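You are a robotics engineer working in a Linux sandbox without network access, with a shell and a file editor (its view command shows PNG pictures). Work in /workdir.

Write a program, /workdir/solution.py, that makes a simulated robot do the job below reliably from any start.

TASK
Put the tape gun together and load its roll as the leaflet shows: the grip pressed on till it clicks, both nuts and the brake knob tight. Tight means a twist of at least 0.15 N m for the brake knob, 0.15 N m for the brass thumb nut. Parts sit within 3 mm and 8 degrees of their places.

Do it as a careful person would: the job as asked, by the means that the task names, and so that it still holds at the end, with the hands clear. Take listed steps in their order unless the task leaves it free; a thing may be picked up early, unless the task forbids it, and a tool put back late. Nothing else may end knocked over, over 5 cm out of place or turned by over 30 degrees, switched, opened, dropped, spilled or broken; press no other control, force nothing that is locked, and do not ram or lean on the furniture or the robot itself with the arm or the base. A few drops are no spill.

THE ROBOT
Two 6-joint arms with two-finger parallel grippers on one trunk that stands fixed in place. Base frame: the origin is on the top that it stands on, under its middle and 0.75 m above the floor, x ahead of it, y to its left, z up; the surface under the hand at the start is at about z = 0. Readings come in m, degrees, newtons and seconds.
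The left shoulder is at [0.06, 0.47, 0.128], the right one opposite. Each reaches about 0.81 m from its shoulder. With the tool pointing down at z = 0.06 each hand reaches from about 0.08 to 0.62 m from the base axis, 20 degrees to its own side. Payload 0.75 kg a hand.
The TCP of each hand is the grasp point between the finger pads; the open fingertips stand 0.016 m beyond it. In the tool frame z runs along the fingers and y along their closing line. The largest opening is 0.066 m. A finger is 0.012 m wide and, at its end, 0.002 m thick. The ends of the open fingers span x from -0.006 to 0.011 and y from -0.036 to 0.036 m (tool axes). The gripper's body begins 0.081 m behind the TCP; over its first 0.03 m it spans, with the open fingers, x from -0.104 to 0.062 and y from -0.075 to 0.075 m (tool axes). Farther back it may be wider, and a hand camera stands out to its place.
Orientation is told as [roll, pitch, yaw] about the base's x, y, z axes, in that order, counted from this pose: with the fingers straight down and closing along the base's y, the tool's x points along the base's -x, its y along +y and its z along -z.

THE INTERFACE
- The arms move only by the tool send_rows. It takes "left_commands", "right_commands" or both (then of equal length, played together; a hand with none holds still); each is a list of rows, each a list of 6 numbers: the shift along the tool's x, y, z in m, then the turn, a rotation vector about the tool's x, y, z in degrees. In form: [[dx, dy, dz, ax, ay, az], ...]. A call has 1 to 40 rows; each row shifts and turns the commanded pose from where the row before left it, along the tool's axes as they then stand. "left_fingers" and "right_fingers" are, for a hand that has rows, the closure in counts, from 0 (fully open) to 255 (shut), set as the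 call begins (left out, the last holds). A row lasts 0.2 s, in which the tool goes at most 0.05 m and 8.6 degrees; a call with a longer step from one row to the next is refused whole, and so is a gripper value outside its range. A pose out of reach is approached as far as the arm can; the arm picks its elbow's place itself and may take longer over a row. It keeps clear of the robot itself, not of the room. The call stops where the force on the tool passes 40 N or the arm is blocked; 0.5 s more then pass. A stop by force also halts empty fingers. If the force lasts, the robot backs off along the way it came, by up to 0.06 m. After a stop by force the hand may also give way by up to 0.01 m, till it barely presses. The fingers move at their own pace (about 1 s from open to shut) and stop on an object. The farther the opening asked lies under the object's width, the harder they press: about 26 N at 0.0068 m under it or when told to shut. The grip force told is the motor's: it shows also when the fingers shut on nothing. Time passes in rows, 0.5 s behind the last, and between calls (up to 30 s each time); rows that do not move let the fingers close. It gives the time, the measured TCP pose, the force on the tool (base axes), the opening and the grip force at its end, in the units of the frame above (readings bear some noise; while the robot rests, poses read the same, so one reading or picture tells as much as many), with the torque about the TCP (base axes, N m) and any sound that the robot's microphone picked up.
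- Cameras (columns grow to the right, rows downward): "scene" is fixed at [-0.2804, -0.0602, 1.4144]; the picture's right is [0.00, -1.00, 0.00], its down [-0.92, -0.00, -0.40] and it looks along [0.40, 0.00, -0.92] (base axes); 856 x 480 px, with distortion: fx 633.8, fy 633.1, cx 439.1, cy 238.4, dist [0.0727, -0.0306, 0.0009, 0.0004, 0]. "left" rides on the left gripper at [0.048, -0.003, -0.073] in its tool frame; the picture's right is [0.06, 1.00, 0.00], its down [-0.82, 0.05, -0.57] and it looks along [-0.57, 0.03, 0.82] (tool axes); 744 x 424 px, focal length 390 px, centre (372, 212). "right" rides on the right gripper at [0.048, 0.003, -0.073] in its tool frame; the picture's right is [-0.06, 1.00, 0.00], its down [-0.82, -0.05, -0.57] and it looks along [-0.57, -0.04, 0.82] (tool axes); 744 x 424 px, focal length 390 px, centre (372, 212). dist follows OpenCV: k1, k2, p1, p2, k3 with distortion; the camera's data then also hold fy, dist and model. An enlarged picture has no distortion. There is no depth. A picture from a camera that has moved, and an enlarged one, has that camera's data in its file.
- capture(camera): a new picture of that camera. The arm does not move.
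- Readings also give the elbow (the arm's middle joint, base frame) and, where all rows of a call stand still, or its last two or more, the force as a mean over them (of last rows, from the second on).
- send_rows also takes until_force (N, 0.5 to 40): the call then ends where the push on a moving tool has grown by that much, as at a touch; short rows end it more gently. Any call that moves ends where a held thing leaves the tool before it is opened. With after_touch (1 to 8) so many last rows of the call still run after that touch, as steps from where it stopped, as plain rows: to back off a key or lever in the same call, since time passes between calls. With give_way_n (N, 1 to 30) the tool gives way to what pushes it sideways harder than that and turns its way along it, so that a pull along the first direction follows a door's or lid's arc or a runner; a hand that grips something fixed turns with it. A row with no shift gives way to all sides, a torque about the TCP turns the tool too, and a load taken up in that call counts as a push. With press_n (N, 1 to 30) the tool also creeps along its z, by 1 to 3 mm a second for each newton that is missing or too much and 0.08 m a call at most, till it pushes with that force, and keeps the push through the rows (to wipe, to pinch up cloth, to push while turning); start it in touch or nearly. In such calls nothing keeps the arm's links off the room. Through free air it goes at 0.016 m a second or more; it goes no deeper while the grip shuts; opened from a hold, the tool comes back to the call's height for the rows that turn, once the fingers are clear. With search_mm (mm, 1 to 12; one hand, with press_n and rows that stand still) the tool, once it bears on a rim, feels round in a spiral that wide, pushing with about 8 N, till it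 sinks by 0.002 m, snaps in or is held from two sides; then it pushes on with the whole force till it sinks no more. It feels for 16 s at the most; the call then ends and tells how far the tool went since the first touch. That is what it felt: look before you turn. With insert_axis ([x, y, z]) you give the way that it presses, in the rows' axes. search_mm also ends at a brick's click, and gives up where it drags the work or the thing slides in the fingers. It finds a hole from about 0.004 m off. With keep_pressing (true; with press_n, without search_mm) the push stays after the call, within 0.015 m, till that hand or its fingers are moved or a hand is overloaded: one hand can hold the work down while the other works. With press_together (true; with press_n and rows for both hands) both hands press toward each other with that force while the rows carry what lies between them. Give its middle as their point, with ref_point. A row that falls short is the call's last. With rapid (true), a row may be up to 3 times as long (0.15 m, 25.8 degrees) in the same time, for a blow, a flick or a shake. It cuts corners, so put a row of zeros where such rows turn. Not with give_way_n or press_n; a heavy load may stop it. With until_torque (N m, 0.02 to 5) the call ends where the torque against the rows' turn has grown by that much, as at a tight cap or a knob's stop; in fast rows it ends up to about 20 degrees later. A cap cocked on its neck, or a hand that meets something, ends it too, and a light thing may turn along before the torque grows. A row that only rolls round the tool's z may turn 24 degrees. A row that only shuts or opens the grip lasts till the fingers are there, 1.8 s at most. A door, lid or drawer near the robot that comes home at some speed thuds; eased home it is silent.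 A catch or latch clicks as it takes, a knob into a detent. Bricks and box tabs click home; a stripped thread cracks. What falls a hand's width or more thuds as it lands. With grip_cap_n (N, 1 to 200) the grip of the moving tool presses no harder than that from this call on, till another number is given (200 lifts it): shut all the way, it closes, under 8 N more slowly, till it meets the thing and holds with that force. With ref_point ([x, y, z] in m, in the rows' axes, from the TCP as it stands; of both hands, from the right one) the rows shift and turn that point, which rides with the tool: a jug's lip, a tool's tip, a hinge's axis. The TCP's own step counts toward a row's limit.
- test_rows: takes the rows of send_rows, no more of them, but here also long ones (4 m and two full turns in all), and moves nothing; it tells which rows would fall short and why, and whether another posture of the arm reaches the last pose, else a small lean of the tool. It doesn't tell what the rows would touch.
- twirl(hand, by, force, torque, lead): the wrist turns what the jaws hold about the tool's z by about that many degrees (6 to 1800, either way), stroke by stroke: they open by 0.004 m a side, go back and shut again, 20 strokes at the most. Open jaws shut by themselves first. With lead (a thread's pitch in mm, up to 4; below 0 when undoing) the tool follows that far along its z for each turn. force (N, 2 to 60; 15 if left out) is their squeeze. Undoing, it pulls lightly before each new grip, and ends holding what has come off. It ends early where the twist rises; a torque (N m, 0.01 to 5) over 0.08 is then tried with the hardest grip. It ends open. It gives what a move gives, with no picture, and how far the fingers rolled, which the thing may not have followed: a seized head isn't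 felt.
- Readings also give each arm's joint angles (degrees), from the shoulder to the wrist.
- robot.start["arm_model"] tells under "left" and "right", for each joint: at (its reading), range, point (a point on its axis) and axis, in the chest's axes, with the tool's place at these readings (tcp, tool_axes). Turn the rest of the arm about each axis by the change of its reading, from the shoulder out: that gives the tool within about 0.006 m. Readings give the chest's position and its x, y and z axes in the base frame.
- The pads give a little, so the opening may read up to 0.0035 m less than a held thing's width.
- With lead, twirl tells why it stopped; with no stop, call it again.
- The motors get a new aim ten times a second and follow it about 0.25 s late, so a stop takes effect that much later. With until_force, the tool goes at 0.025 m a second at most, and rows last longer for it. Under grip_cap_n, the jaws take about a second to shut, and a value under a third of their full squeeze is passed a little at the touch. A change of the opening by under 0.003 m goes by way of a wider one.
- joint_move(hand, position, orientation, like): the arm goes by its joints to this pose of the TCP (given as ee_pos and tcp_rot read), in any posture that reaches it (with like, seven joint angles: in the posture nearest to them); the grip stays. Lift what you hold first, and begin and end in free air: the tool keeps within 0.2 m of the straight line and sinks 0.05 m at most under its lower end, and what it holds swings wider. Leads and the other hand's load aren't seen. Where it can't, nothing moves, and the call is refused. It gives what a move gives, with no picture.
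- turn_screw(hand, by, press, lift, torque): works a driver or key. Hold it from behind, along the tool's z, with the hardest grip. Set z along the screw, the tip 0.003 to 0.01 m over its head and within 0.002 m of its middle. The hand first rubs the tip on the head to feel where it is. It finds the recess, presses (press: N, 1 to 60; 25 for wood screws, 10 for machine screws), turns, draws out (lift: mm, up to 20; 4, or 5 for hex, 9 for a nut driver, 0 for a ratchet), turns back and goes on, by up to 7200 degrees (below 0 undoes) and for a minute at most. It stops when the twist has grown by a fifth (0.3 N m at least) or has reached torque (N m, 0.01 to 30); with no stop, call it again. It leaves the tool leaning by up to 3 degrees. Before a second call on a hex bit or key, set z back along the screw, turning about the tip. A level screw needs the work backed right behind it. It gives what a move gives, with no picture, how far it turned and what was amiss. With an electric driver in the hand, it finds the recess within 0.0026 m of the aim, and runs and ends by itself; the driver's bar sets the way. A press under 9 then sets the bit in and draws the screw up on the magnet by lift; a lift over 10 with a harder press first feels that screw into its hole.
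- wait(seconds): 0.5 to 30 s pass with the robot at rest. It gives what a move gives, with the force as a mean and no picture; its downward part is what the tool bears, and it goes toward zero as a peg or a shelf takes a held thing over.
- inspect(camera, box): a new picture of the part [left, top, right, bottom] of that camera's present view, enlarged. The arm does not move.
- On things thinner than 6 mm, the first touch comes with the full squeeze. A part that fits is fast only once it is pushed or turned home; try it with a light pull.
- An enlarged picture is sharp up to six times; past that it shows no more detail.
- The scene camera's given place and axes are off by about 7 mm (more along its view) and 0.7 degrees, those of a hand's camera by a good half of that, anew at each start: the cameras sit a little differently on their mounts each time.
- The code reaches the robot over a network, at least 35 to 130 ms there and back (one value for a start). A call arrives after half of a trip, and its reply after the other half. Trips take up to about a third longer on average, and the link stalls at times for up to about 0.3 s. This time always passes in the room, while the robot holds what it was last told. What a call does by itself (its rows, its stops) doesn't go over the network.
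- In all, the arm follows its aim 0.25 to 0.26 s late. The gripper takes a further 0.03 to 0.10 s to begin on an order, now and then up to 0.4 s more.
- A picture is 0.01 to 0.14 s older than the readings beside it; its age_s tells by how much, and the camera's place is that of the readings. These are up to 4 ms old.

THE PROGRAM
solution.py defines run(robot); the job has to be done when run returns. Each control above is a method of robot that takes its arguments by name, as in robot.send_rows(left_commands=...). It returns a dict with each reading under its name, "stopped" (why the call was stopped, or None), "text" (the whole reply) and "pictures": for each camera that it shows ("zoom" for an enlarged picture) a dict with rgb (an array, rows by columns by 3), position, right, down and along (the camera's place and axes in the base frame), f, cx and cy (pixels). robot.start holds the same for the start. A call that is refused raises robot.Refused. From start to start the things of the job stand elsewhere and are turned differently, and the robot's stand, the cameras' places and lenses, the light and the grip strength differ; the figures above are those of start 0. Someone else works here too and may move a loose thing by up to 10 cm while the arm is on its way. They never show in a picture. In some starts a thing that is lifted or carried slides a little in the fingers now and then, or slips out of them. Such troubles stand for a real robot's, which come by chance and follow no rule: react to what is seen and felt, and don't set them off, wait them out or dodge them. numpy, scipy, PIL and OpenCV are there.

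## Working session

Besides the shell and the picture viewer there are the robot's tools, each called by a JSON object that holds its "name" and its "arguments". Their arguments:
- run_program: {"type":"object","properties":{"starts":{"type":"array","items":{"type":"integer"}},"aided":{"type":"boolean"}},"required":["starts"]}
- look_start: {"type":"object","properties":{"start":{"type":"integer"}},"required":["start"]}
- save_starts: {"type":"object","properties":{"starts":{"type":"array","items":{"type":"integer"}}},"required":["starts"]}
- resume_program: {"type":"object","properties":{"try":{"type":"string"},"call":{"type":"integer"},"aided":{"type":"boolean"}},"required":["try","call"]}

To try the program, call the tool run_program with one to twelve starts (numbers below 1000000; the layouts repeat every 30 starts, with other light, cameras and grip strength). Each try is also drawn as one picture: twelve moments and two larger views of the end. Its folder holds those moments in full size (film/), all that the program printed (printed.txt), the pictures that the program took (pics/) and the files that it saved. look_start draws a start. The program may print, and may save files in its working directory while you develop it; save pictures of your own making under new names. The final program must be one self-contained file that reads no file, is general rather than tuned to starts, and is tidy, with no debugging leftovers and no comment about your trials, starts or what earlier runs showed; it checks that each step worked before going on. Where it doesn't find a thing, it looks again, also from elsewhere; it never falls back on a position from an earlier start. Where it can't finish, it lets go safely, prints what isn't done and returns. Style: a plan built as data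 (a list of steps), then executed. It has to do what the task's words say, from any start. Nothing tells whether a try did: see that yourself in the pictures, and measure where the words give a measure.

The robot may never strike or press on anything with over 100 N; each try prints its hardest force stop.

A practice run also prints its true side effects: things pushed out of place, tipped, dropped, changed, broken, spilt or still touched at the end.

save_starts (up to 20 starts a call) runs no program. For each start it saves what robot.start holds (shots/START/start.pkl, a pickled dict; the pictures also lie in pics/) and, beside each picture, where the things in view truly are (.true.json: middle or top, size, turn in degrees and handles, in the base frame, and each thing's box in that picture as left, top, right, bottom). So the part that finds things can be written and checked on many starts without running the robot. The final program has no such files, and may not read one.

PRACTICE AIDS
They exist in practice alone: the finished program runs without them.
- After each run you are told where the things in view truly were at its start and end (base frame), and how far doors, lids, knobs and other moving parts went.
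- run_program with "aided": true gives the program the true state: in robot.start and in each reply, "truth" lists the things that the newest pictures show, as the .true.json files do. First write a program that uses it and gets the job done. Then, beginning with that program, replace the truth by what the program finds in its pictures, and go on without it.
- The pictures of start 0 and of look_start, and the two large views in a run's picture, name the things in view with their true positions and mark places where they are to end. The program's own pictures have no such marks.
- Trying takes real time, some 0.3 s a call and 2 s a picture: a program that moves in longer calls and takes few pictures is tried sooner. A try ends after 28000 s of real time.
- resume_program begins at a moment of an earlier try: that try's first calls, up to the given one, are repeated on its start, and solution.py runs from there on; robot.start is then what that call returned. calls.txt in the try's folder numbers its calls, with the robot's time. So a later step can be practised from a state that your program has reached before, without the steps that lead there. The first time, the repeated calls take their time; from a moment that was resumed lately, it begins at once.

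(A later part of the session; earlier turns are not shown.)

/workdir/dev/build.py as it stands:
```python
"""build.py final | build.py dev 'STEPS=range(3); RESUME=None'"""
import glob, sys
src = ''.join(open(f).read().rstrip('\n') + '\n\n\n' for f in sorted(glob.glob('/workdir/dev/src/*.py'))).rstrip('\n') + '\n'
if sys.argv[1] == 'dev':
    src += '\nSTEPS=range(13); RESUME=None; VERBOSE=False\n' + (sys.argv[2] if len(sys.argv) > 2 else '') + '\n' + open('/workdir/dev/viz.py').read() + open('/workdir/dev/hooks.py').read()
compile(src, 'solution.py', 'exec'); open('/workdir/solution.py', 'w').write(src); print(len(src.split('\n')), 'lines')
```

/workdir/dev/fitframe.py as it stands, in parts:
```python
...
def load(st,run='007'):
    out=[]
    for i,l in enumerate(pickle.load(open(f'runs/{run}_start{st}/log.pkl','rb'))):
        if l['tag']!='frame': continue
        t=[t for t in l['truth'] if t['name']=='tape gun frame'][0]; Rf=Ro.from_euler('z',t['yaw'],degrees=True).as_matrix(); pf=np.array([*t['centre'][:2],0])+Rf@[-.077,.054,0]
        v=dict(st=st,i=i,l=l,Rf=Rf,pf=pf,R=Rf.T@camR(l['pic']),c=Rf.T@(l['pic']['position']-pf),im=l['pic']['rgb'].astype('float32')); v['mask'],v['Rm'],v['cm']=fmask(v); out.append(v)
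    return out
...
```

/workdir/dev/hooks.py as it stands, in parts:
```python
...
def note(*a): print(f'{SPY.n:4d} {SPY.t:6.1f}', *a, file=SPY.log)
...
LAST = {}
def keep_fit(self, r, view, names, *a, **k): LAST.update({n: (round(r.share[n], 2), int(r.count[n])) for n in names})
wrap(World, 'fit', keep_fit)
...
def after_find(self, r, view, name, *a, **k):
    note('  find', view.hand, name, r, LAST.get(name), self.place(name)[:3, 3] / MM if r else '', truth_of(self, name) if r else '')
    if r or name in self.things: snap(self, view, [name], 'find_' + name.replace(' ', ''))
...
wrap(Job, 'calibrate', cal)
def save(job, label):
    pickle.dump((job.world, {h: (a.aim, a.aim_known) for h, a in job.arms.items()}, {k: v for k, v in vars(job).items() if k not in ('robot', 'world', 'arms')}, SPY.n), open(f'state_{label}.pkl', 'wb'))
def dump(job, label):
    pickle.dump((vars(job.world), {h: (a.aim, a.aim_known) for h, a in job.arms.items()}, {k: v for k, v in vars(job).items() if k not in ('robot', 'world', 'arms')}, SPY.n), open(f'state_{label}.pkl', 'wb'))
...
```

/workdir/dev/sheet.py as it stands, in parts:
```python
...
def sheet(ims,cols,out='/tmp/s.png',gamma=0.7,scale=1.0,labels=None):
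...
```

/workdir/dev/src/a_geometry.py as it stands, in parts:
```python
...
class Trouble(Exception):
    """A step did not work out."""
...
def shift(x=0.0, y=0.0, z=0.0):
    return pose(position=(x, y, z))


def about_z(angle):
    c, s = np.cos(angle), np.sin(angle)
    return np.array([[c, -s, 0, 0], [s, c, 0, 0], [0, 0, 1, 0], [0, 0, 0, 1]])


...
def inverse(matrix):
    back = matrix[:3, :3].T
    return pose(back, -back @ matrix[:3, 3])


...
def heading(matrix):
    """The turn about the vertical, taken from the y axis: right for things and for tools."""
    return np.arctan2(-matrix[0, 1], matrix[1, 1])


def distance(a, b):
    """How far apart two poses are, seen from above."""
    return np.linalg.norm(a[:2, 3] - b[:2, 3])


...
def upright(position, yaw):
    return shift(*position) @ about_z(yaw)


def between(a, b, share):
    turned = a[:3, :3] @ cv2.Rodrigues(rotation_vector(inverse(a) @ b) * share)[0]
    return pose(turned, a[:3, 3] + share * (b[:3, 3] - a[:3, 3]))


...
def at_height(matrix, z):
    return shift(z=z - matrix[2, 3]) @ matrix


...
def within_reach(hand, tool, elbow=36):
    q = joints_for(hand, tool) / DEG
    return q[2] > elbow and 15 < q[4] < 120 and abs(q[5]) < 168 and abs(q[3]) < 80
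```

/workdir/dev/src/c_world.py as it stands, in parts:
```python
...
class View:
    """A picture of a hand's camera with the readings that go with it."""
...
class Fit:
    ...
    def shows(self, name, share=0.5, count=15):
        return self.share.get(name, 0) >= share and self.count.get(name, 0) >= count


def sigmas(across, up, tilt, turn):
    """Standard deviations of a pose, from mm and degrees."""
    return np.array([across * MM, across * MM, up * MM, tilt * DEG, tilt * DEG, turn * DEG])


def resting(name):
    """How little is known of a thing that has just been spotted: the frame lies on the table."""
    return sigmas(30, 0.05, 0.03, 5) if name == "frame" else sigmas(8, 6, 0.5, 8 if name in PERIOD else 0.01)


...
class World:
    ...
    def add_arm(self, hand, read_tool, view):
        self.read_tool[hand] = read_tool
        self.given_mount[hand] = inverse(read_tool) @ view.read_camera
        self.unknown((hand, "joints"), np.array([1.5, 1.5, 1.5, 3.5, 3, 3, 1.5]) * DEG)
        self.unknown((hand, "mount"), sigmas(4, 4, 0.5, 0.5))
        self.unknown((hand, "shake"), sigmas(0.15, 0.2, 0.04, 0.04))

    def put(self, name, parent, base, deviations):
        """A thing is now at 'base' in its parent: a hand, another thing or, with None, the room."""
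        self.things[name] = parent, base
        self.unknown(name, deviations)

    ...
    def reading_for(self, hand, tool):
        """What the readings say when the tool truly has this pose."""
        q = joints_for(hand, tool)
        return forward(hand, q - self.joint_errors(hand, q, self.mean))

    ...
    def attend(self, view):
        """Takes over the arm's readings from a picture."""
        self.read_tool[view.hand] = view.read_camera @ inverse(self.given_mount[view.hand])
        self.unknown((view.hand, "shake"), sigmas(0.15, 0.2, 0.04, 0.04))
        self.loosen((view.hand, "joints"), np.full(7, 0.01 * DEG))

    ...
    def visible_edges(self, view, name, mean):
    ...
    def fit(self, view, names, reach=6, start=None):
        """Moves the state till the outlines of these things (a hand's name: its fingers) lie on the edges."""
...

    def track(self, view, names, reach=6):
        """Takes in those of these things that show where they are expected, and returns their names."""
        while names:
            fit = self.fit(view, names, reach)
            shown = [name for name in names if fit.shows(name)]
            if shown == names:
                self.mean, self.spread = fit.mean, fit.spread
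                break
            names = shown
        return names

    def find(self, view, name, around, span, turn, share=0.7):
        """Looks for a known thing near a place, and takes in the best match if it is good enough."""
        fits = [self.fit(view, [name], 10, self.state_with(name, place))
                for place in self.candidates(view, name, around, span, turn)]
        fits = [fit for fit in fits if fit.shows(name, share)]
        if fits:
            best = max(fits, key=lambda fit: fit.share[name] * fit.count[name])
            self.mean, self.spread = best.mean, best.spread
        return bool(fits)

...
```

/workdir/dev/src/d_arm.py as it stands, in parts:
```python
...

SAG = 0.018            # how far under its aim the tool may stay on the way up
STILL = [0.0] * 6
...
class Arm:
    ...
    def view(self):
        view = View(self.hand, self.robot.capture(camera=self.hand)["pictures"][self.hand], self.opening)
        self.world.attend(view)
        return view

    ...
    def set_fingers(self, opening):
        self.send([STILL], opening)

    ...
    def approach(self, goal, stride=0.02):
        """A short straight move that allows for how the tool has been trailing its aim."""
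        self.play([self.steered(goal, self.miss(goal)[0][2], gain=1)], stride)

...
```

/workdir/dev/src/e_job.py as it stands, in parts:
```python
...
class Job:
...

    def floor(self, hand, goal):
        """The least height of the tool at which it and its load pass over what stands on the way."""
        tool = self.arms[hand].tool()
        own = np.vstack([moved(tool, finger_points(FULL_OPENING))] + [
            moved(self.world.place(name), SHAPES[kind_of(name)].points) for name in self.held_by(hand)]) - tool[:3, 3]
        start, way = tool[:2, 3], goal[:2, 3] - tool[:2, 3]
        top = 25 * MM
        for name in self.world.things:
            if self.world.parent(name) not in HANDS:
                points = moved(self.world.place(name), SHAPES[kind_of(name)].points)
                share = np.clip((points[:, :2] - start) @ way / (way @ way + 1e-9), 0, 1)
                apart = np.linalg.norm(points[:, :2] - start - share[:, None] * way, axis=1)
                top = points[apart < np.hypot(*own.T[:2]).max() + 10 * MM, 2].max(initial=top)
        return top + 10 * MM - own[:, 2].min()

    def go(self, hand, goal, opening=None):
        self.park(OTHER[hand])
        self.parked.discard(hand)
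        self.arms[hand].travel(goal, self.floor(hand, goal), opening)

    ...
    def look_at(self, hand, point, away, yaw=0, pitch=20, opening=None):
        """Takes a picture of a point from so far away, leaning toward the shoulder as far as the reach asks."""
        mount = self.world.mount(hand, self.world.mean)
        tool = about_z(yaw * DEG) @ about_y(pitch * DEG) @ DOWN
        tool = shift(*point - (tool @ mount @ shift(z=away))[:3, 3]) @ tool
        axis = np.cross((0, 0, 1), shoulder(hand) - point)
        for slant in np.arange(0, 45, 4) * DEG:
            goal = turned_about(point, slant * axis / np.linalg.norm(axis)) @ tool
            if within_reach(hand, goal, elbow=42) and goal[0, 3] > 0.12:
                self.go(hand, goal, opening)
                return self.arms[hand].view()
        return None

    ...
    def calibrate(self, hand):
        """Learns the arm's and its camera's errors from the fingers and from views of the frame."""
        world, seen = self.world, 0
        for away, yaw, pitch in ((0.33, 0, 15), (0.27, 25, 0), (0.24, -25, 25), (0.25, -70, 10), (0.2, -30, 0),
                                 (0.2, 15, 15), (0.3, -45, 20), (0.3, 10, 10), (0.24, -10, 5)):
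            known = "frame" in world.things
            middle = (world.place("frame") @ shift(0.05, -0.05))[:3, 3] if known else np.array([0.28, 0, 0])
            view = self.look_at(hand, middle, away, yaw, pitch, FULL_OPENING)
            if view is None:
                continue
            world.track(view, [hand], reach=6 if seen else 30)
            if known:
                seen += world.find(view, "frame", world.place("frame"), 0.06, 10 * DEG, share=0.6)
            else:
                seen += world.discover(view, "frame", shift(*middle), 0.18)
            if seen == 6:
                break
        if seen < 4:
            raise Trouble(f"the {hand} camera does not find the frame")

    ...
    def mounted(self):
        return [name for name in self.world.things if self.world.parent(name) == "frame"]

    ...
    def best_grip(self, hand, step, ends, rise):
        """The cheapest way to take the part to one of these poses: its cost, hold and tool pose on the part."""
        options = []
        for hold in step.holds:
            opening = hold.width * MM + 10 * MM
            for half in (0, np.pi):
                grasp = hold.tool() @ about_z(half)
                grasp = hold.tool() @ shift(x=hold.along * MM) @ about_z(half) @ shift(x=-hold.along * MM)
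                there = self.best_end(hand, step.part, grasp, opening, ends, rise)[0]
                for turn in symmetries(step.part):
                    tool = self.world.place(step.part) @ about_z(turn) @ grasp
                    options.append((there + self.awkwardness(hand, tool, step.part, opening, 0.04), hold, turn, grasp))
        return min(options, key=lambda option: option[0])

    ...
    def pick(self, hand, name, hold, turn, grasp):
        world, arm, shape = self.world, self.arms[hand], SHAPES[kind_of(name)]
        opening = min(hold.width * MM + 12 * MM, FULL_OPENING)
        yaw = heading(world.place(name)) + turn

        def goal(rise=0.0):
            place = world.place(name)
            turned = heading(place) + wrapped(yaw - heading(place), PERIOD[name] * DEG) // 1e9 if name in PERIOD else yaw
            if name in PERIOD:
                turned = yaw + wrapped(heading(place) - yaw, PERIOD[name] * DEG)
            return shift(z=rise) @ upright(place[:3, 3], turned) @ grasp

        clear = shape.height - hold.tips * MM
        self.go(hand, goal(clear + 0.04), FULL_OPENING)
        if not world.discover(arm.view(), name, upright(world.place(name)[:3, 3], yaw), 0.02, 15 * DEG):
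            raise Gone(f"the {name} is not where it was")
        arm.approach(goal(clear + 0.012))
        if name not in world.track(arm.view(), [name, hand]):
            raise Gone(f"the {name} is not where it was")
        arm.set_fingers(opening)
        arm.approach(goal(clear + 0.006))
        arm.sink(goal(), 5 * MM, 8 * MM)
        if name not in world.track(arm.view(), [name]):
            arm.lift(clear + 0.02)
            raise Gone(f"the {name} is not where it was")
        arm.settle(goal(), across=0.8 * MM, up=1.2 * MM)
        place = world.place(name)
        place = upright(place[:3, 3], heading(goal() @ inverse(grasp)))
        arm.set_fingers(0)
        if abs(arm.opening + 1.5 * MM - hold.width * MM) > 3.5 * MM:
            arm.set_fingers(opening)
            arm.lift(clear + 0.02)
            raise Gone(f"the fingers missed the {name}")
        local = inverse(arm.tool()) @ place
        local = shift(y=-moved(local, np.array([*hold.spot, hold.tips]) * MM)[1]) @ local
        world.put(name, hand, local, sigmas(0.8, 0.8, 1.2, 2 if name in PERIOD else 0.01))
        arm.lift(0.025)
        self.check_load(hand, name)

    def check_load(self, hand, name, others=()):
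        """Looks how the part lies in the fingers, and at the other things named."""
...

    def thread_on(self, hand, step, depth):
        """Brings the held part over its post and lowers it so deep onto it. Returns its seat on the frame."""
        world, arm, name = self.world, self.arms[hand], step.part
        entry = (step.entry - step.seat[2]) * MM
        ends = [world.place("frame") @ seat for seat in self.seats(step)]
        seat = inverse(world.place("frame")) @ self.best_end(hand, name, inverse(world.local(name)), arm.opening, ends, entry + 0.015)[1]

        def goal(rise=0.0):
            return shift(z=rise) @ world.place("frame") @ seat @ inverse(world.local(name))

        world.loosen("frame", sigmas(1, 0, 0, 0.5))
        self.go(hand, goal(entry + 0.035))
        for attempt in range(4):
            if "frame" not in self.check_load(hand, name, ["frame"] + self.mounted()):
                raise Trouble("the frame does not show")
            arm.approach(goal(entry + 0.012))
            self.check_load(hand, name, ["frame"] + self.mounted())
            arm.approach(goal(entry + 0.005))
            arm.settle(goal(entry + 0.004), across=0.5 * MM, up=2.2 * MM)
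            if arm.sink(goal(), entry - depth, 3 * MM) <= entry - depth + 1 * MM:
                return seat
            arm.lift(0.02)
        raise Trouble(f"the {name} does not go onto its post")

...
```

```bash
cd /workdir; cut -c1-210 runs/011_start4/log.txt; ls runs/011_start4/ov | tr '\n' ' '; head -5 runs/011_start4/calls.txt; tail -2 runs/011_start4/calls.txt; wc -l dev/src/*
cat > dev/ov.py <<'E'
"""ov.py run pattern... -> /tmp/s.png"""
import sys, glob, cv2
sys.path.insert(0,'/workdir/dev'); from sheet import sheet
run=sys.argv[1]; scale=float(sys.argv[2]); fs=[]
for a in sys.argv[3:]:
    if ':' in a: run,a=a.split(':')
    d=glob.glob(f'/workdir/runs/{run}*')[0]
    fs+=sorted(glob.glob(f'{d}/ov/{int(a):04d}_*'))[-1:] if a.isdigit() else sorted(glob.glob(f'{d}/ov/*{a}*'))
print(len(fs)); sheet([cv2.imread(f)[...,::-1] for f in fs],max(1,min(len(fs),int(1600/(744*scale)))),gamma=1,scale=scale)
E
```

```text
   2    3.8   travel left [220. 360. 240.] yaw -0 floor 51 miss [-1.5  1.3  0.8]
   4    7.2   travel right [187.6  -5.8 224.2] yaw 0 floor 51 miss [-0.7 -0.   3.4]
   5    7.2   track right {'right': (np.float64(1.0), 80)}  
   5    7.2   find right frame True (np.float64(0.17), 17) [314.5  74.6  -0. ]  est-true [-2.8  0.5 -0. ] tilt est 0.0 true 0
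   6   26.6   travel right [160.6  -9.5 145.5] yaw 25 floor 101 miss [-1.2  0.3 19.7]
   7   26.6   track right {'right': (np.float64(0.96), 77)}  
   7   26.6   find right frame True (np.float64(0.9), 174) [315.1  74.9  -0. ]  est-true [-2.2  0.9 -0. ] tilt est 0.0 true 0
   8   30.9   travel right [238.   47.8 147.7] yaw -25 floor 101 miss [0.8 1.6 7.7]
   9   30.9   track right {'right': (np.float64(0.98), 78)}  
   9   30.9   find right frame True (np.float64(0.13), 29) [315.4  74.   -0. ]  est-true [-1.8 -0.  -0. ] tilt est 0.0 true 0
  10   34.6   travel right [237.7  78.5 150.6] yaw -70 floor 120 miss [-1.6  0.9 28.7]
  11   34.6   track right {'right': (np.float64(0.99), 79)}  
  11   34.6   find right frame True (np.float64(0.23), 43) [316.7  73.1  -0. ]  est-true [-0.5 -0.9 -0. ] tilt est 0.0 true 0
  12   38.8   travel right [208.6  65.1  88.4] yaw -30 floor 122 miss [-0.6  3.2 11.7]
  13   38.8   track right {'right': (np.float64(1.0), 80)}  
  13   38.8   find right frame True (np.float64(0.95), 194) [322.2  70.6  -0. ]  est-true [ 5.  -3.4 -0. ] tilt est 0.0 true 0
  14   42.7   travel right [226.7  19.5 102.7] yaw 15 floor 100 miss [ 1.8  2.4 25.5]
  15   42.7   track right {'right': (np.float64(0.89), 71)}  
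  15   42.7   find right frame True (np.float64(0.95), 172) [324.1  69.8  -0. ]  est-true [ 6.8 -4.2 -0. ] tilt est 0.0 true 0
  15   42.7 CAL right [-0.8, -0.37, 0.35, 0.0, -0.08, -0.01, 0.12] [0.23, 1.11, -1.66, -0.05, -0.55, -0.1]
  16   46.3   travel right [ 234.  -248.6  244.3] yaw -0 floor 101 miss [-3.9 -2.6  8.4]
  17   46.3   find right grip True (np.float64(0.84), 53) [ 260.6 -312.4    5. ]  est-true [ 1.6 -3.4 -3. ] tilt est 0.0 true 0
  17   46.3   find right guide roller True (np.float64(0.75), 56) [ 378.4 -247.     8. ]  est-true [ 1.4 -4.   0. ] tilt est 0.2 true 0
  17   46.3   find right press roller True (np.float64(0.0), 0) [ 384.4 -190.8    2.6]  est-true [ 5.4 -2.8 -5.4] tilt est 0.0 true 0
  17   46.3   find right wiper True (np.float64(0.35), 52) [ 364.7 -346.3    7.3]  est-true [ 1.3 -3.3 -0.7] tilt est 0.1 true 0
  17   46.3   find right side bar True (np.float64(0.21), 28) [ 296.9 -211.1   12.9]  est-true [ 3.2 -2.6 -3.1] tilt est 0.0 true 0
  17   46.3   find right first nut True (np.float64(0.56), 35) [ 205.8 -221.1   -0.1]  est-true [ 0.8 -2.1 -8.1] tilt est 0.0 true 0
  17   46.3   find right second nut True (np.float64(0.6), 37) [ 209.  -170.1    3.5]  est-true [ 2.  -1.1 -4.5] tilt est 0.1 true 0
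  17   46.3   find right washer False None  
  17   46.3   find right hub False None  
  17   46.3   find right roll False (np.float64(0.14), 24)  
  17   46.3   find right disc False None  
  17   46.3   find right spring True (np.float64(0.79), 58) [ 199.8 -330.7    6.8]  est-true [ 0.8 -1.7 -1.2] tilt est 0.0 true 0
  17   46.3   find right knob True (np.float64(0.0), 0) [ 200.7 -278.3    6.9]  est-true [ 0.7 -2.3 -1.1] tilt est 0.0 true 0
  18   59.9   travel right [ 220. -360.  240.] yaw -0 floor 51 miss [-0.6 -0.9  2.8]
  19   63.3   travel left [182.8  15.9 226.1] yaw -0 floor 99 miss [-1.6 -2.   6.5]
  20   63.3   track left {'left': (np.float64(0.94), 75)}  
  20   63.3   find left frame True (np.float64(0.35), 82) [319.2  72.2  -0. ]  est-true [ 2.  -1.8 -0. ] tilt est 0.0 true 0
  21   66.3   travel left [172.5 -25.9 145.1] yaw 25 floor 100 miss [-1.1 -0.5  2.1]
  22   66.3   track left {'left': (np.float64(0.95), 76)}  
  22   66.3   find left frame True (np.float64(0.92), 181) [316.1  73.6   0. ]  est-true [-1.1 -0.5  0. ] tilt est 0.0 true 0
  23   70.0   travel left [233.2  33.7 147. ] yaw -25 floor 100 miss [ 1.7 -1.7  6.5]
  24   70.0   track left {'left': (np.float64(1.0), 80)}  
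  24   70.0   find left frame True (np.float64(0.2), 44) [315.7  73.4   0. ]  est-true [-1.5 -0.6  0. ] tilt est 0.0 true 0
  25   73.5   travel left [232.   91.2 143.3] yaw -70 floor 120 miss [-0.6  0.  17.2]
  26   73.5   track left {'left': (np.float64(1.0), 80)}  
  26   73.5   find left frame True (np.float64(0.38), 68) [315.4  73.6   0. ]  est-true [-1.8 -0.4  0. ] tilt est 0.0 true 0
  27   77.1   travel left [202.6  55.7  87.9] yaw -30 floor 100 miss [-1.4 -1.1  5.6]
  28   77.1   track left {'left': (np.float64(1.0), 80)}  
  28   77.1   find left frame True (np.float64(0.94), 201) [314.6  74.    0. ]  est-true [-2.6 -0.1  0. ] tilt est 0.0 true 0
  29   81.1   travel left [223.1  11.7 102.1] yaw 15 floor 100 miss [ 0.7 -0.3  2.2]
  30   81.1   track left {'left': (np.float64(0.91), 73)}  
  30   81.1   find left frame True (np.float64(0.95), 185) [314.8  73.9   0. ]  est-true [-2.5 -0.1  0. ] tilt est 0.0 true 0
  30   81.1 CAL left [1.3, -0.37, 0.46, -2.42, 1.27, -2.16, 0.02] [0.79, 0.38, -1.81, -0.06, 0.03, 0.1]
  31   84.5   travel left [234.4 250.3 243.6] yaw -0 floor 99 miss [-4.2  2.7  8.7]
  32   84.5   find left washer True (np.float64(0.94), 55) [317.5 195.2   9.9]  est-true [-1.5  0.2 -6.1] tilt est 0.0 true 0
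  32   84.5   find left hub True (np.float64(0.99), 118) [194.  226.8   6.9]  est-true [-4.  -0.2 -1.1] tilt est 0.2 true 0
  32   84.5   find left roll True (np.float64(0.3), 52) [323.5 321.3   8.4]  est-true [-4.5  0.3  0.4] tilt est 0.1 true 0
  32   84.5   find left disc True (np.float64(1.0), 73) [209.7 356.9   5.8]  est-true [-5.3  0.9 -2.2] tilt est 0.1 true 0
  32   84.5 STEP 0 grip
  33   87.6   travel left [220. 360. 240.] yaw -0 floor 86 miss [-0.9  2.6  3.8]
  34   91.8   travel right [ 257.7 -312.7   76.9] yaw -92 floor 51 miss [-0.4  0.4 -0.2]
  35   91.8   find right grip True (np.float64(1.0), 64) [ 257.1 -309.9    7.6]  est-true [-1.9 -0.9 -0.4] tilt est 0.2 true 0
  35   91.8         . miss [ -1.1   0.3 -25.5] turn [ 0.1 -0.1 -0.2] push 0.2 aside [-0.4  0.4] w 65.9 F [ 0.5 -1.1  1.2]
  36   93.2   approach miss [-0.2  0.8 -0.7] turn [ 0.1 -0.1 -0.2] push 0.9 aside [-0.6  1.2] w 65.9 F [-0.2 -0.1  2.2]
  37   93.2   track right {'grip': (np.float64(1.0), 66), 'right': (np.float64(0.96), 77)}  
  37   93.2        grip in None [ 257.2 -310.1    7.6] tiltxy [ 0.  -0.2] yaw -92.5  est-true [-1.8 -1.1 -0.4] tilt est 0.2 true 0
  38   94.3   fingers 46.0 -> 46.1 0.0
  38   94.3         . miss [ 0.4  1.1 -6.2] turn [ 0.2 -0.2 -0.2] push 0.3 aside [-0.   1.7] w 46.1 F [ 0.5 -0.7  1.3]
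  39   95.3   approach miss [-0.6 -0.3 -0.3] turn [ 0.1 -0.2 -0.2] push 0.6 aside [-0.6  1.4] w 46.1 F [0.  1.1 0.7]
  39   95.3         . miss [ -0.6  -0.3 -18.9] turn [ 0.1 -0.2 -0.2] push 0.6 aside [-0.6  1.4] w 46.1 F [0.  1.1 0.7]
  40   96.5         . miss [ -0.2  -0.9 -10.5] turn [ 0.1 -0.1 -0.2] push 0.2 aside [-0.6  0.6] w 46.1 F [1.  0.8 1.8]
  41   97.5         . miss [ 0.2 -0.7 -5.3] turn [ 0.1 -0.1 -0.2] push 0.4 aside [-0.3  0.1] w 46.1 F [-0.3 -0.4  1.4]
  42   98.5   sink miss [ 0.8 -0.2 -2.5] turn [ 0.1 -0.1 -0.2] push 0.1 aside [0.4 0.1] w 46.1 F [-0.7  0.1  2. ]
  43   98.5   track right {'grip': (np.float64(0.99), 67)}  
  43   98.5        grip in None [ 257.4 -310.2    7.7] tiltxy [-0.  -0.3] yaw -92.5  est-true [-1.6 -1.2 -0.3] tilt est 0.3 true 0
  43   98.5         . miss [ 0.9 -0.4 -2.4] turn [ 0.1 -0.1 -0.2] push 0.1 aside [0.4 0.1] w 46.1 F [-0.7  0.1  2. ]
  44   99.6         . miss [ 0.9 -0.5 -0.7] turn [ 0.2 -0.2 -0.3] push -0.1 aside [ 1.1 -0.3] w 46.1 F [-0.9  0.5  1.2]
  45  102.0         . miss [-0.6  1.2  0.5] turn [ 0.2 -0.2 -0.3] push -0.9 aside [0.4 1. ] w 46.1 F [ 0.  -0.7  1.2]
  46  104.4   settle miss [0.6 0.3 1. ] turn [ 0.3 -0.3 -0.3] push -1.7 aside [1.1 1.1] w 46.1 F [-1.1 -0.9  0. ]
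  47  105.9   fingers 0.0 -> 33.0 33.3
  48  107.5   lift 25 z 58.7 push -10.0
  49  107.5   track right {'grip': (np.float64(0.89), 51)}  
  49  107.5        grip in right [ 2.6 -0.1 18.4] tiltxy [-1.2 -0.5] yaw 0.5  est-true [-2.3 -2.4  0.3] tilt est 1.4 true 2
  50  110.6   travel right [311.9 -63.8  78. ] yaw -93 floor 54 miss [-0.1  4.1  7.8]
  51  110.6   track right {'grip': (np.float64(0.88), 49), 'frame': (np.float64(0.0), 0)} MISSING ['frame']
  51  110.6        grip in right [ 2.8 -0.1 18.4] tiltxy [-0.6 -0.1] yaw 0.4  est-true [-1.8 -2.1  1.6] tilt est 1.3 true 1
  51  110.6        frame in None [314.8  73.9   0. ] tiltxy [-0. -0.] yaw -93.4  est-true [-2.4 -0.1  0. ] tilt est 0.0 true 0
  51  110.6 Traceback (most recent call last):
  File "solution.py", line 1323, in run
    job.fit_part(step)
    ~~~~~~~~~~~~^^^^^^
  File "solution.py", line 1166, in fit_part
    seat = self.thread_on(hand, step, 2 * MM if step.finish == "screw" else min(5 * MM, entry * 0.5))
  File "solution.py", line 1151, in thread_on
    raise Trouble("the frame does not show")
<run_path>.Trouble: the frame does not show

0005_find_frame.jpg 0005_track.jpg 0007_find_frame.jpg 0007_track.jpg 0009_find_frame.jpg 0009_track.jpg 0011_find_frame.jpg 0011_track.jpg 0013_find_frame.jpg 0013_track.jpg 0015_find_frame.jpg 0015_track.jpg 0017_find_firstnut.jpg 0017_find_grip.jpg 0017_find_guideroller.jpg 0017_find_knob.jpg 0017_find_pressroller.jpg 0017_find_secondnut.jpg 0017_find_sidebar.jpg 0017_find_spring.jpg 0017_find_wiper.jpg 0020_find_frame.jpg 0020_track.jpg 0022_find_frame.jpg 0022_track.jpg 0024_find_frame.jpg 0024_track.jpg 0026_find_frame.jpg 0026_track.jpg 0028_find_frame.jpg 0028_track.jpg 0030_find_frame.jpg 0030_track.jpg 0032_find_disc.jpg 0032_find_hub.jpg 0032_find_roll.jpg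 0032_find_washer.jpg 0035_find_grip.jpg 0037_track.jpg 0043_track.jpg 0049_track.jpg 0051_track.jpg 1 3.0 s send_rows
2 3.8 s joint_move
3 6.4 s send_rows
4 7.2 s joint_move
5 7.2 s capture
50 110.6 s send_rows
51 110.7 s capture
  142 dev/src/a_geometry.py
  245 dev/src/b_shapes.py
  329 dev/src/c_world.py
  135 dev/src/d_arm.py
  346 dev/src/e_job.py
   32 dev/src/f_plan.py
 1229 total
```

```bash
cd /workdir; python3 dev/ov.py 011_start4 0.7 35 43 49 51 13 011_start9:49
```

```text
6
```

View /tmp/s.png

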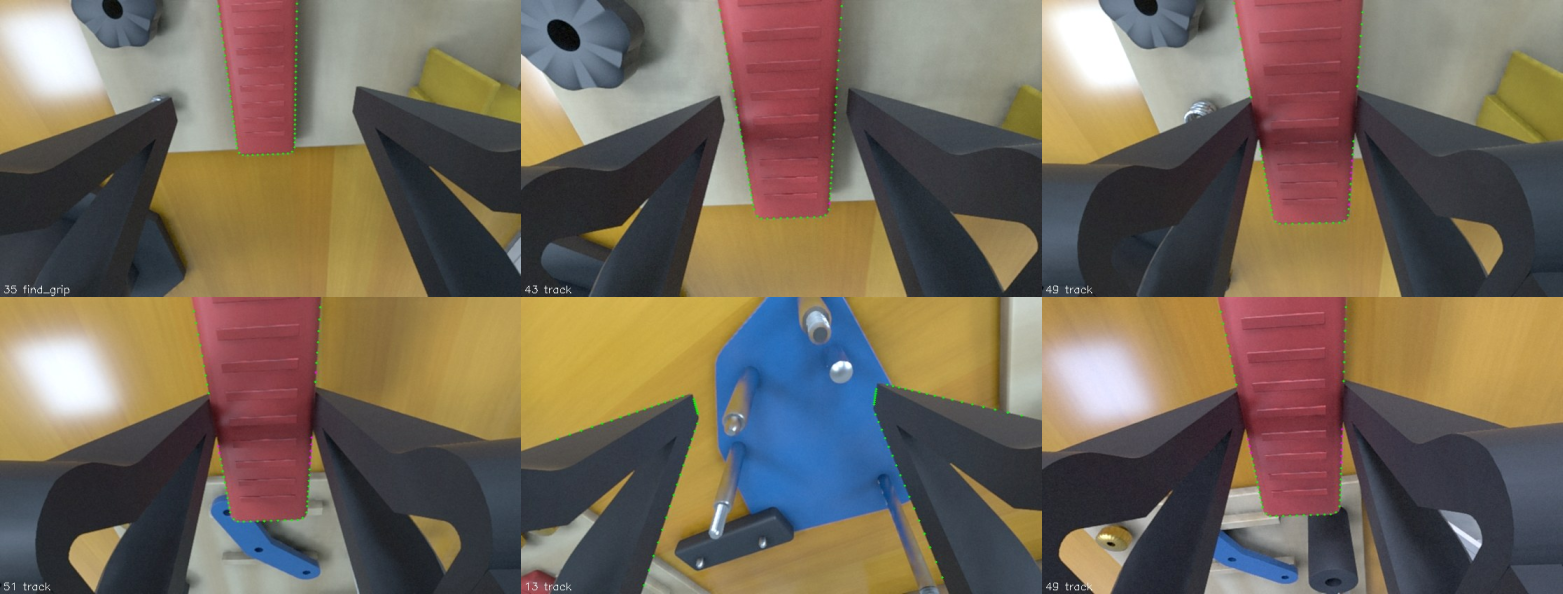

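```bash
cd /workdir; python3 - <<'E'
s=open('dev/src/e_job.py').read()
a=s.index('        yaw = heading(world.place(name)) + turn\n'); b=s.index('        clear = shape.height')
s=s[:a]+'''        world.put(name, None, world.place(name) @ about_z(turn), resting(name))

        def goal(rise=0.0):
            return shift(z=rise) @ levelled(world.place(name)) @ grasp

'''+s[b:]
s=s.replace("upright(world.place(name)[:3, 3], yaw), 0.02","levelled(world.place(name)), 0.02")
s=s.replace('''        place = world.place(name)
        place = upright(place[:3, 3], heading(goal() @ inverse(grasp)))
        arm.set_fingers(0)''','''        arm.set_fingers(0)''').replace("local = inverse(arm.tool()) @ place\n","local = inverse(arm.tool()) @ world.place(name)\n")
s=s.replace("                grasp = hold.tool() @ about_z(half)\n","")
s=s.replace('''    def floor(self, hand, goal):
        """The least height of the tool at which it and its load pass over what stands on the way."""
        tool = self.arms[hand].tool()
''','''    def floor(self, hand, goal, start=None):
        """The least height of the tool at which it and its load pass over what stands on the way."""
        tool = self.arms[hand].tool()
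        start = (tool if start is None else start)[:2, 3]
''').replace("start, way = tool[:2, 3], goal[:2, 3] - tool[:2, 3]","way = goal[:2, 3] - start")
s=s.replace('''            if within_reach(hand, goal, elbow=42) and goal[0, 3] > 0.12:''','''            goal = at_height(goal, max(goal[2, 3], self.floor(hand, goal, goal) + SAG))
            if within_reach(hand, goal, elbow=42) and goal[0, 3] > 0.12:''')
s=s.replace('''    def thread_on(''','''    def vantage(self, hand, goal):
        """A pose near the goal from which the frame shows past the fingers and their load."""
        world, arm, options = self.world, self.arms[hand], []
        for back in (0, 0.025, 0.05, 0.075, 0.1):
            tool = goal @ shift(x=back)
            tool = at_height(tool, max(tool[2, 3], self.floor(hand, tool, goal) + 0.01)) if back else tool
            if within_reach(hand, tool, elbow=25) or not back:
                world.read_tool[hand] = world.reading_for(hand, tool)
                edges = sum(world.visible_edges(arm.last_view, name, world.mean)[:, 9].sum()
                            for name in ["frame"] + self.mounted())
                world.read_tool[hand] = arm.read
                options.append((min(edges, 90) - 300 * back, tool))
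        return max(options, key=lambda option: option[0])[1]

    def thread_on(''')
s=s.replace('''        self.go(hand, goal(entry + 0.035))
        for attempt in range(4):
            if "frame" not in self.check_load(hand, name, ["frame"] + self.mounted()):
                raise Trouble("the frame does not show")
            arm.approach(goal(entry + 0.012))
''','''        for attempt in range(4):
            self.go(hand, self.vantage(hand, goal(entry + 0.03)))
            if "frame" not in self.check_load(hand, name, ["frame"] + self.mounted()):
                raise Trouble("the frame does not show")
            if distance(arm.tool(), goal()) > 0.012:
                arm.approach(at_height(goal(), max(arm.tool()[2, 3], goal(entry + 0.025)[2, 3])))
            arm.approach(goal(entry + 0.012))
''')
s=s.replace('''            world.track(view, [hand], reach=6 if seen else 30)
''','''            fingers = fingers or world.fit(view, [hand], 30).shows(hand, 0.85)
            if fingers:
                world.track(view, [hand], reach=30 if world.unsure(hand) else 6)
''').replace("world, seen = self.world, 0","world, seen, fingers = self.world, 0, False")
s=s.replace('''            fingers = fingers or world.fit(view, [hand], 30).shows(hand, 0.85)
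            if fingers:
                world.track(view, [hand], reach=30 if world.unsure(hand) else 6)
''','''            fingers |= bool(world.track(view, [hand], reach=6 if fingers else 30, share=0.85))
''').replace("            if seen == 6:\n","            if seen >= 6 and fingers:\n").replace("if seen < 4:","if seen < 4 or not fingers:")
open('dev/src/e_job.py','w').write(s)
s=open('dev/src/a_geometry.py').read()
s=s.replace('''def between(''','''def levelled(matrix):
    return upright(matrix[:3, 3], heading(matrix))


def between(''')
open('dev/src/a_geometry.py','w').write(s)
s=open('dev/src/c_world.py').read()
s=s.replace("def track(self, view, names, reach=6):","def track(self, view, names, reach=6, share=0.5):").replace("if fit.shows(name)]\n            if shown","if fit.shows(name, share)]\n            if shown")
s=s.replace('sigmas(4, 4, 0.5, 0.5)','sigmas(4, 6, 0.5, 0.5)')
open('dev/src/c_world.py','w').write(s)
s=open('dev/src/d_arm.py').read()
s=s.replace("SAG = 0.018 ","SAG = 0.024 ").replace('''        view = View(self.hand, self.robot.capture(camera=self.hand)["pictures"][self.hand], self.opening)
        self.world.attend(view)
        return view''','''        self.last_view = View(self.hand, self.robot.capture(camera=self.hand)["pictures"][self.hand], self.opening)
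        self.world.attend(self.last_view)
        return self.last_view''')
open('dev/src/d_arm.py','w').write(s)
s=open('dev/hooks.py').read()
s=s.replace("(round(r.share[n], 2), int(r.count[n]))","'%.2f/%d' % (r.share[n], r.count[n])").replace("names, reach=6):","names, *a, **k):")
s=s.replace("note('  find', view.hand, name, r, LAST.get(name),","if r: self.fit(view, [name], 3)\n    note('  find', view.hand, name, r, LAST.get(name),")
a=s.index('def save(job'); b=s.index('def dump(')
s=s[:a]+s[b:]
open('dev/hooks.py','w').write(s)
E
python3 dev/build.py dev 'STEPS=range(6); VERBOSE=True'
```

```text
1342 lines
```

{"name": "run_program", "arguments": {"starts": [4,17], "aided": true}}

```text
start 4: the program ran to its end; ended at 655 s after 315 calls; force stops 0; side effects: none; picture: runs/012_start4/film.png
truly, at the start (base frame, m): tape gun frame middle [0.258, 0.001, 0.048], turned -94.0 degrees; green brake washer middle [0.319, 0.195, 0.018], turned -100.0 degrees; orange roll hub middle [0.198, 0.227, 0.035], turned -100.0 degrees; brown tape roll middle [0.328, 0.321, 0.032], turned -100.0 degrees; white retaining disc middle [0.215, 0.356, 0.013], turned -100.0 degrees; brake spring middle [0.199, -0.329, 0.014], turned -93.0 degrees; black press roller middle [0.379, -0.188, 0.034], turned -93.0 degrees; white guide roller middle [0.377, -0.243, 0.034], turned -93.0 degrees; yellow tape wiper middle [0.364, -0.332, 0.034], turned -93.0 degrees; blue side bar middle [0.304, -0.204, 0.019], turned -93.0 degrees; brake knob middle [0.2, -0.276, 0.016], turned -93.0 degrees; brass thumb nut middle [0.207, -0.169, 0.015], turned -93.0 degrees; brass thumb nut middle [0.205, -0.219, 0.015], turned -93.0 degrees; red grip shell middle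 [0.259, -0.309, 0.016], turned -93.0 degrees; roller board middle [0.288, -0.258, 0.011], turned -93.0 degrees; reel board middle [0.268, 0.281, 0.012], turned -100.0 degrees
truly, at the end (base frame, m): tape gun frame middle [0.22, 0.01, 0.048], turned -39.0 degrees; green brake washer middle [0.319, 0.195, 0.018], turned -100.0 degrees; orange roll hub middle [0.198, 0.227, 0.035], turned -100.0 degrees; brown tape roll middle [0.328, 0.321, 0.032], turned -100.0 degrees; white retaining disc middle [0.215, 0.356, 0.013], turned -100.0 degrees; brake spring middle [0.195, -0.331, 0.014], turned -93.0 degrees; black press roller middle [0.156, -0.01, 0.03], turned 50.0 degrees; white guide roller middle [0.207, -0.003, 0.03], turned 48.0 degrees; yellow tape wiper middle [0.111, 0.023, 0.03], turned -39.0 degrees; blue side bar middle [0.158, 0.001, 0.06], turned -40.0 degrees; brake knob middle [0.196, -0.277, 0.016], turned -93.0 degrees; brass thumb nut middle [0.207, -0.003, 0.071], turned 41.0 degrees; brass thumb nut middle [0.201, -0.221, 0.015], turned -93.0 degrees; red grip shell middle [0.302, 0.019, 0.024], turned -39.0 degrees; reel board middle [0.268, 0.281, 0.012], turned -100.0 degrees; packing tape roll middle [0.345, 0.514, 0.024], turned -97.0 degrees
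truly, parts that move: gashed adapter box lid turns from 0 (shut) to 170 (open) degrees: -0 at the start, -0 to -0 on the way, -0 at the end
s: [0.2268, 0.3595, 0.2388]
left_tcp_rot: [1.8, -1.8, -3.1]
left_ft_force: [-0.6, 0.6, -0.6]
left_mean force: [-0.21, 0.2, -0.06]
left_wrist_torque: [-0.01, -0.01, -0.03]
left_gripper_width: 0.0659
left_finger_force: 0.0
left_joint angles: [36.0, -30.5, 0.0, 116.4, -2.4, 93.6, 32.7]
left_elbow: [-0.0219, 0.5289, 0.4171]
right_ee_pos: [0.2315, 0.0087, 0.0905]
right_tcp_rot: [-0.7, -1.7, -87.2]
right_ft_force: [0.8, 3.2, 0.4]
right_mean force: [1.24, 2.86, -0.05]
right_wrist_torque: [-0.01, 0.02, 0.03]
right_gripper_width: 0.0557
right_finger_force: 0.0
right_joint angles: [70.3, 34.6, 0.0, 65.2, 0.0, 82.0, 157.4]
right_elbow: [0.134, -0.2629, 0.341]
chest position: [0.0001, 0.0, 0.1279]
chest axes: [[1.0, 0.0, 0.0], [0.0, 1.0, 0.0], [0.0, 0.0, 1.0]]
fingers rolled: 900.0
strokes: 6
time: 648.5
left_ee_pos: [0.2268, 0.3595, 0.2388]
left_tcp_rot: [1.8, -1.8, -3.2]
left_ft_force: [0.6, -0.4, 0.4]
left_mean force: [0.09, -0.1, -0.01]
left_wrist_torque: [-0.01, 0.0, 0.0]
left_gripper_width: 0.0659
left_finger_force: 0.0
left_joint angles: [36.0, -30.5, 0.0, 116.4, -2.4, 93.6, 32.7]
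left_elbow: [-0.0219, 0.5289, 0.4171]
right_ee_pos: [0.2242, 0.0113, 0.0781]
right_tcp_rot: [-1.4, 1.4, 33.7]
right_ft_force: [-1.4, -2.0, 0.1]
right_mean force: [-0.83, -2.39, -0.58]
right_wrist_torque: [-0.05, 0.01, 0.02]
right_gripper_width: 0.056
right_finger_force: 0.1
right_joint angles: [71.3, 35.2, 0.0, 66.6, -0.3, 80.3, 37.6]
right_elbow: [0.1312, -0.2599, 0.3391]
chest position: [0.0001, 0.0, 0.1279]
chest axes: [[1.0, 0.0, 0.0], [0.0, 1.0, 0.0], [0.0, 0.0, 1.0]]
fingers rolled: 592.0
strokes: 6
time: 651.8
left_ee_pos: [0.2268, 0.3595, 0.2388]
left_tcp_rot: [1.8, -1.8, -3.2]
left_ft_force: [-0.2, 0.0, -0.6]
left_mean force: [0.09, -0.52, -0.39]
left_wrist_torque: [0.0, 0.0, 0.03]
left_gripper_width: 0.0659
left_finger_force: 0.1
left_joint angles: [36.0, -30.5, 0.0, 116.4, -2.4, 93.6, 32.7]
left_elbow: [-0.0219, 0.5289, 0.4171]
right_ee_pos: [0.2258, 0.0117, 0.0793]
right_tcp_rot: [-1.5, 1.1, 33.3]
right_ft_force: [-0.4, -0.4, 0.2]
right_mean force: [-0.4, -3.68, -0.25]
right_wrist_torque: [0.03, 0.0, -0.01]
right_gripper_width: 0.0
right_finger_force: 25.6
right_joint angles: [71.2, 35.2, 0.0, 66.3, -0.5, 80.3, 37.9]
right_elbow: [0.1312, -0.2599, 0.3391]
chest position: [0.0001, 0.0, 0.1279]
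chest axes: [[1.0, 0.0, 0.0], [0.0, 1.0, 0.0], [0.0, 0.0, 1.0]]
fingers rolled: 0.0
strokes: 0
stopped: the grip shut on nothing
5 first nut call 315 t 655 off [ 0. -0.  0.] tilt 0.0

start 17: the program ran to its end; ended at 153 s after 75 calls; force stops 0; side effects: gun grip is still touched; picture: runs/012_start17/film.png
truly, at the start (base frame, m): tape gun frame middle [0.248, 0.004, 0.048], turned -86.0 degrees; green brake washer middle [0.329, 0.203, 0.018], turned -94.0 degrees; orange roll hub middle [0.205, 0.222, 0.035], turned -94.0 degrees; brown tape roll middle [0.325, 0.329, 0.032], turned -94.0 degrees; white retaining disc middle [0.209, 0.352, 0.013], turned -94.0 degrees; brake spring middle [0.194, -0.333, 0.014], turned -92.0 degrees; black press roller middle [0.372, -0.19, 0.034], turned -92.0 degrees; white guide roller middle [0.37, -0.245, 0.034], turned -92.0 degrees; yellow tape wiper middle [0.359, -0.334, 0.034], turned -92.0 degrees; blue side bar middle [0.297, -0.207, 0.019], turned -92.0 degrees; brake knob middle [0.194, -0.28, 0.016], turned -92.0 degrees; brass thumb nut middle [0.2, -0.174, 0.015], turned -92.0 degrees; brass thumb nut middle [0.198, -0.224, 0.015], turned -92.0 degrees; red grip shell middle [0.254, -0.313, 0.016], turned -92.0 degrees; tape gun leaflet middle [0.561, -0.294, 0.133], turned -94.0 degrees; roller board middle [0.281, -0.262, 0.011], turned -92.0 degrees
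truly, at the end (base frame, m): tape gun frame middle [0.245, -0.001, 0.048], turned -87.0 degrees; green brake washer middle [0.329, 0.203, 0.018], turned -94.0 degrees; orange roll hub middle [0.205, 0.222, 0.035], turned -94.0 degrees; brown tape roll middle [0.325, 0.329, 0.032], turned -94.0 degrees; white retaining disc middle [0.209, 0.352, 0.013], turned -94.0 degrees; brake spring middle [0.194, -0.333, 0.014], turned -92.0 degrees; black press roller middle [0.372, -0.19, 0.034], turned -92.0 degrees; white guide roller middle [0.37, -0.245, 0.034], turned -92.0 degrees; yellow tape wiper middle [0.359, -0.334, 0.034], turned -92.0 degrees; blue side bar middle [0.297, -0.207, 0.019], turned -92.0 degrees; brake knob middle [0.194, -0.28, 0.016], turned -92.0 degrees; brass thumb nut middle [0.2, -0.174, 0.015], turned -92.0 degrees; brass thumb nut middle [0.198, -0.224, 0.015], turned -92.0 degrees; red grip shell middle [0.307, 0.025, 0.118], turned -86.0 degrees; reel board middle [0.27, 0.282, 0.012], turned -94.0 degrees; gashed adapter box lid middle [0.586, 0.049, 0.048], turned to -0.0 degrees (shut 0.0, open 170.0)
truly, parts that move: gashed adapter box lid turns from 0 (shut) to 170 (open) degrees: -0 at the start, -0 to -0 on the way, -0 at the end
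Traceback (most recent call last):
  File "solution.py", line 1337, in run
    job.fit_part(step)
    ~~~~~~~~~~~~^^^^^^
  File "solution.py", line 1181, in fit_part
    seat = self.thread_on(hand, step, 2 * MM if step.finish == "screw" else min(5 * MM, entry * 0.5))
  File "solution.py", line 1164, in thread_on
    raise Trouble("the frame does not show")
<run_path>.Trouble: the frame does not show
```

```bash
cd /workdir; sed -n '/STEP 0/,$p' runs/012_start17/log.txt | cut -c1-190 | sed -n '24,200p'; grep -n -i -E 'click|sound|heard|stopped|^[0-9] ' runs/012_start4/printed.txt | head -30
```

```text
  49  115.0   lift 25 z 66.1 push -9.0
  50  115.0   track right {'grip': '0.95/55'}  
  50  115.0        grip in right [ 1.9  0.  18.8] tiltxy [-0.6 -0.7] yaw 0.2  est-true [-1.9  1.2  1.3] tilt est 0.7 true 1
  51  119.9   travel right [306.3  25.4 133.2] yaw -86 floor 123 miss [-0.4  0.3  5.6]
  52  119.9   track right {'grip': '0.88/50', 'frame': '0.95/59'}  
  52  119.9        grip in right [ 1.6 -0.1 18.9] tiltxy [-0.7 -0.6] yaw 0.1  est-true [0.8 1.8 0.4] tilt est 0.9 true 1
  52  119.9        frame in None [296.7  86.5   0. ] tiltxy [-0.  0.] yaw -85.8  est-true [0.2 2.  0. ] tilt est 0.0 true 0
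  52  119.9         . miss [  7.7 -75.1  -0. ] turn [ 0.2 -0.3  1.3] push -5.6 aside [-0.4  0.3] w 33.1 F [0.7 1.7 1. ]
  53  121.8   approach miss [ 1.6 -2.  17.4] turn [ 1.9 -1.3 -0. ] push -23.0 aside [ 1.2 -1.7] w 33.1 F [ 1.8  6.5 -0.3]
  53  121.8         . miss [  0.9  -1.8 -54.6] turn [ 2.  -1.1  1. ] push -23.0 aside [ 1.2 -1.7] w 33.1 F [ 1.8  6.5 -0.3]
  54  123.3   approach miss [ 2.5  2.4 -3.5] turn [-0.4  0.  -0.3] push -19.5 aside [3.7 0.7] w 33.1 F [ 1.3  3.7 -1. ]
  55  123.3   track right {'grip': '0.97/57', 'frame': '0.00/0'} MISSING ['frame']
  55  123.3        grip in right [ 1.6  0.  18.8] tiltxy [-0.8 -0.6] yaw 0.2  est-true [0.5 0.6 0.3] tilt est 0.5 true 0
  55  123.3        frame in None [296.7  86.5   0. ] tiltxy [-0.  0.] yaw -85.8  est-true [0.2 2.  0. ] tilt est 0.0 true 0
  55  123.3         . miss [  2.3   2.6 -10.5] turn [-0.5 -0.  -0.1] push -19.5 aside [3.7 0.7] w 33.1 F [ 1.3  3.7 -1. ]
  56  124.8   approach miss [ -0.    1.8 -10.1] turn [-0.8  0.6 -0.1] push -9.3 aside [3.7 2.5] w 33.1 F [-1.2 -2.4 -1. ]
  56  124.8         . miss [ -0.    1.8 -11.1] turn [-0.8  0.6 -0.1] push -9.3 aside [3.7 2.5] w 33.1 F [-1.2 -2.4 -1. ]
  57  125.8         . miss [-0.9  0.6 -6.7] turn [-0.6  0.5 -0.1] push -7.0 aside [2.7 2.7] w 33.1 F [-1.8 -3.6 -0.9]
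  58  128.2         . miss [-0.5 -0.2 -3.1] turn [-0.2  0.1 -0.1] push -6.6 aside [2.4 2.4] w 33.1 F [-2.1 -3.8 -1.1]
  59  130.7         . miss [-0.8 -1.3 -1.4] turn [-0.3  0.2 -0.1] push -6.4 aside [1.6 1.1] w 33.1 F [-0.6 -1.3 -0.3]
  60  133.1         . miss [-1.   0.1 -0.7] turn [0.1 0.3 0. ] push -6.3 aside [0.8 1.4] w 33.1 F [0.6 0.1 1.5]
  61  135.5         . miss [ 0.6 -0.4 -0.3] turn [0.1 0.2 0.1] push -6.2 aside [1.5 0.9] w 33.1 F [-1.3 -1.8 -0.2]
  62  137.9   settle miss [0.2 0.3 0.3] turn [ 0.2  0.1 -0.2] push -6.6 aside [1.6 1.3] w 33.1 F [-0.2 -1.8 -0.1]
  62  137.9         . miss [ -0.    0.3 -12.2] turn [ 0.2  0.2 -0. ] push -6.6 aside [1.6 1.3] w 33.1 F [-0.2 -1.8 -0.1]
  63  139.0         . miss [ -0.1  -0.3 -11.5] turn [ 0.1  0.1 -0. ] push -4.3 aside [1.5 0.9] w 33.1 F [-0.5 -0.2  0.8]
  64  140.0         . miss [-0.6 -0.9 -9.1] turn [ 0.   0.2 -0.1] push -3.7 aside [0.9 0.1] w 33.1 F [-0.3 -0.5  0.7]
  65  141.0         . miss [-0.7 -1.4 -8.6] turn [-0.1  0.3 -0.1] push -1.2 aside [ 0.3 -1. ] w 33.1 F [ 0.  -1.2 10.1]
  66  142.1         . miss [-0.7 -1.5 -8.6] turn [-0.5  0.5 -0.1] push 1.8 aside [-0.2 -2.1] w 33.1 F [ 1.9  2.5 13.8]
  67  143.1         . miss [-0.6 -1.6 -8.6] turn [-0.6  0.5 -0.1] push 4.8 aside [-0.6 -3.2] w 33.1 F [ 1.1  2.3 16.2]
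  68  144.1         . miss [-0.6 -1.5 -8.5] turn [-0.7  0.4 -0.1] push 7.7 aside [-1.1 -4.2] w 33.1 F [ 1.4  0.6 15.7]
  69  145.1         . miss [-0.6 -1.4 -8.5] turn [-0.8  0.2 -0.1] push 10.7 aside [-1.5 -5.2] w 33.1 F [ 0.5 -1.1 14.3]
  70  146.2         . miss [-0.6 -1.3 -8.4] turn [-0.7  0.2 -0.1] push 13.6 aside [-1.9 -6. ] w 33.1 F [ 1.   1.8 20.1]
  71  147.2   sink miss [-0.5 -1.3 -8.4] turn [-0.7  0.2 -0.1] push 16.6 aside [-2.3 -6.9] w 33.1 F [ 0.6 -0.6 17.9]
  73  150.3   lift 20 z 60.7 push -26.6
  74  153.2   travel right [306.2  25.3 137.4] yaw -86 floor 127 miss [-0.9  0.8  8.3]
  75  153.2   track right {'grip': '0.85/50', 'frame': '0.23/13'} MISSING ['frame']
  75  153.2        grip in right [ 1.5 -0.1 18.9] tiltxy [-1.  -0.4] yaw 0.1  est-true [0.2 0.9 0.9] tilt est 0.8 true 1
  75  153.2        frame in None [296.7  86.5   0. ] tiltxy [-0.  0.] yaw -85.8  est-true [1.8 7.8 0. ] tilt est 0.0 true 0
  75  153.2 Traceback (most recent call last):
  File "solution.py", line 1337, in run
    job.fit_part(step)
    ~~~~~~~~~~~~^^^^^^
  File "solution.py", line 1181, in fit_part
    seat = self.thread_on(hand, step, 2 * MM if step.finish == "screw" else min(5 * MM, entry * 0.5))
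  File "solution.py", line 1164, in thread_on
    raise Trouble("the frame does not show")
<run_path>.Trouble: the frame does not show

23:0 grip call 70 t 135 off [-0.6  0.2  0.1] tilt 1.3
24:1 guide roller call 118 t 199 off [-0.5 -0.   1. ] tilt 0.3
25:2 press roller call 164 t 262 off [-0.  0.  0.] tilt 0.0
26:3 wiper call 256 t 386 off [ 0. -0.  0.] tilt 0.0
27:4 side bar call 286 t 423 off [ 0.5 -0.1  0.3] tilt 0.2
120:stopped: the grip shut on nothing
121:5 first nut call 315 t 655 off [ 0. -0.  0.] tilt 0.0
```

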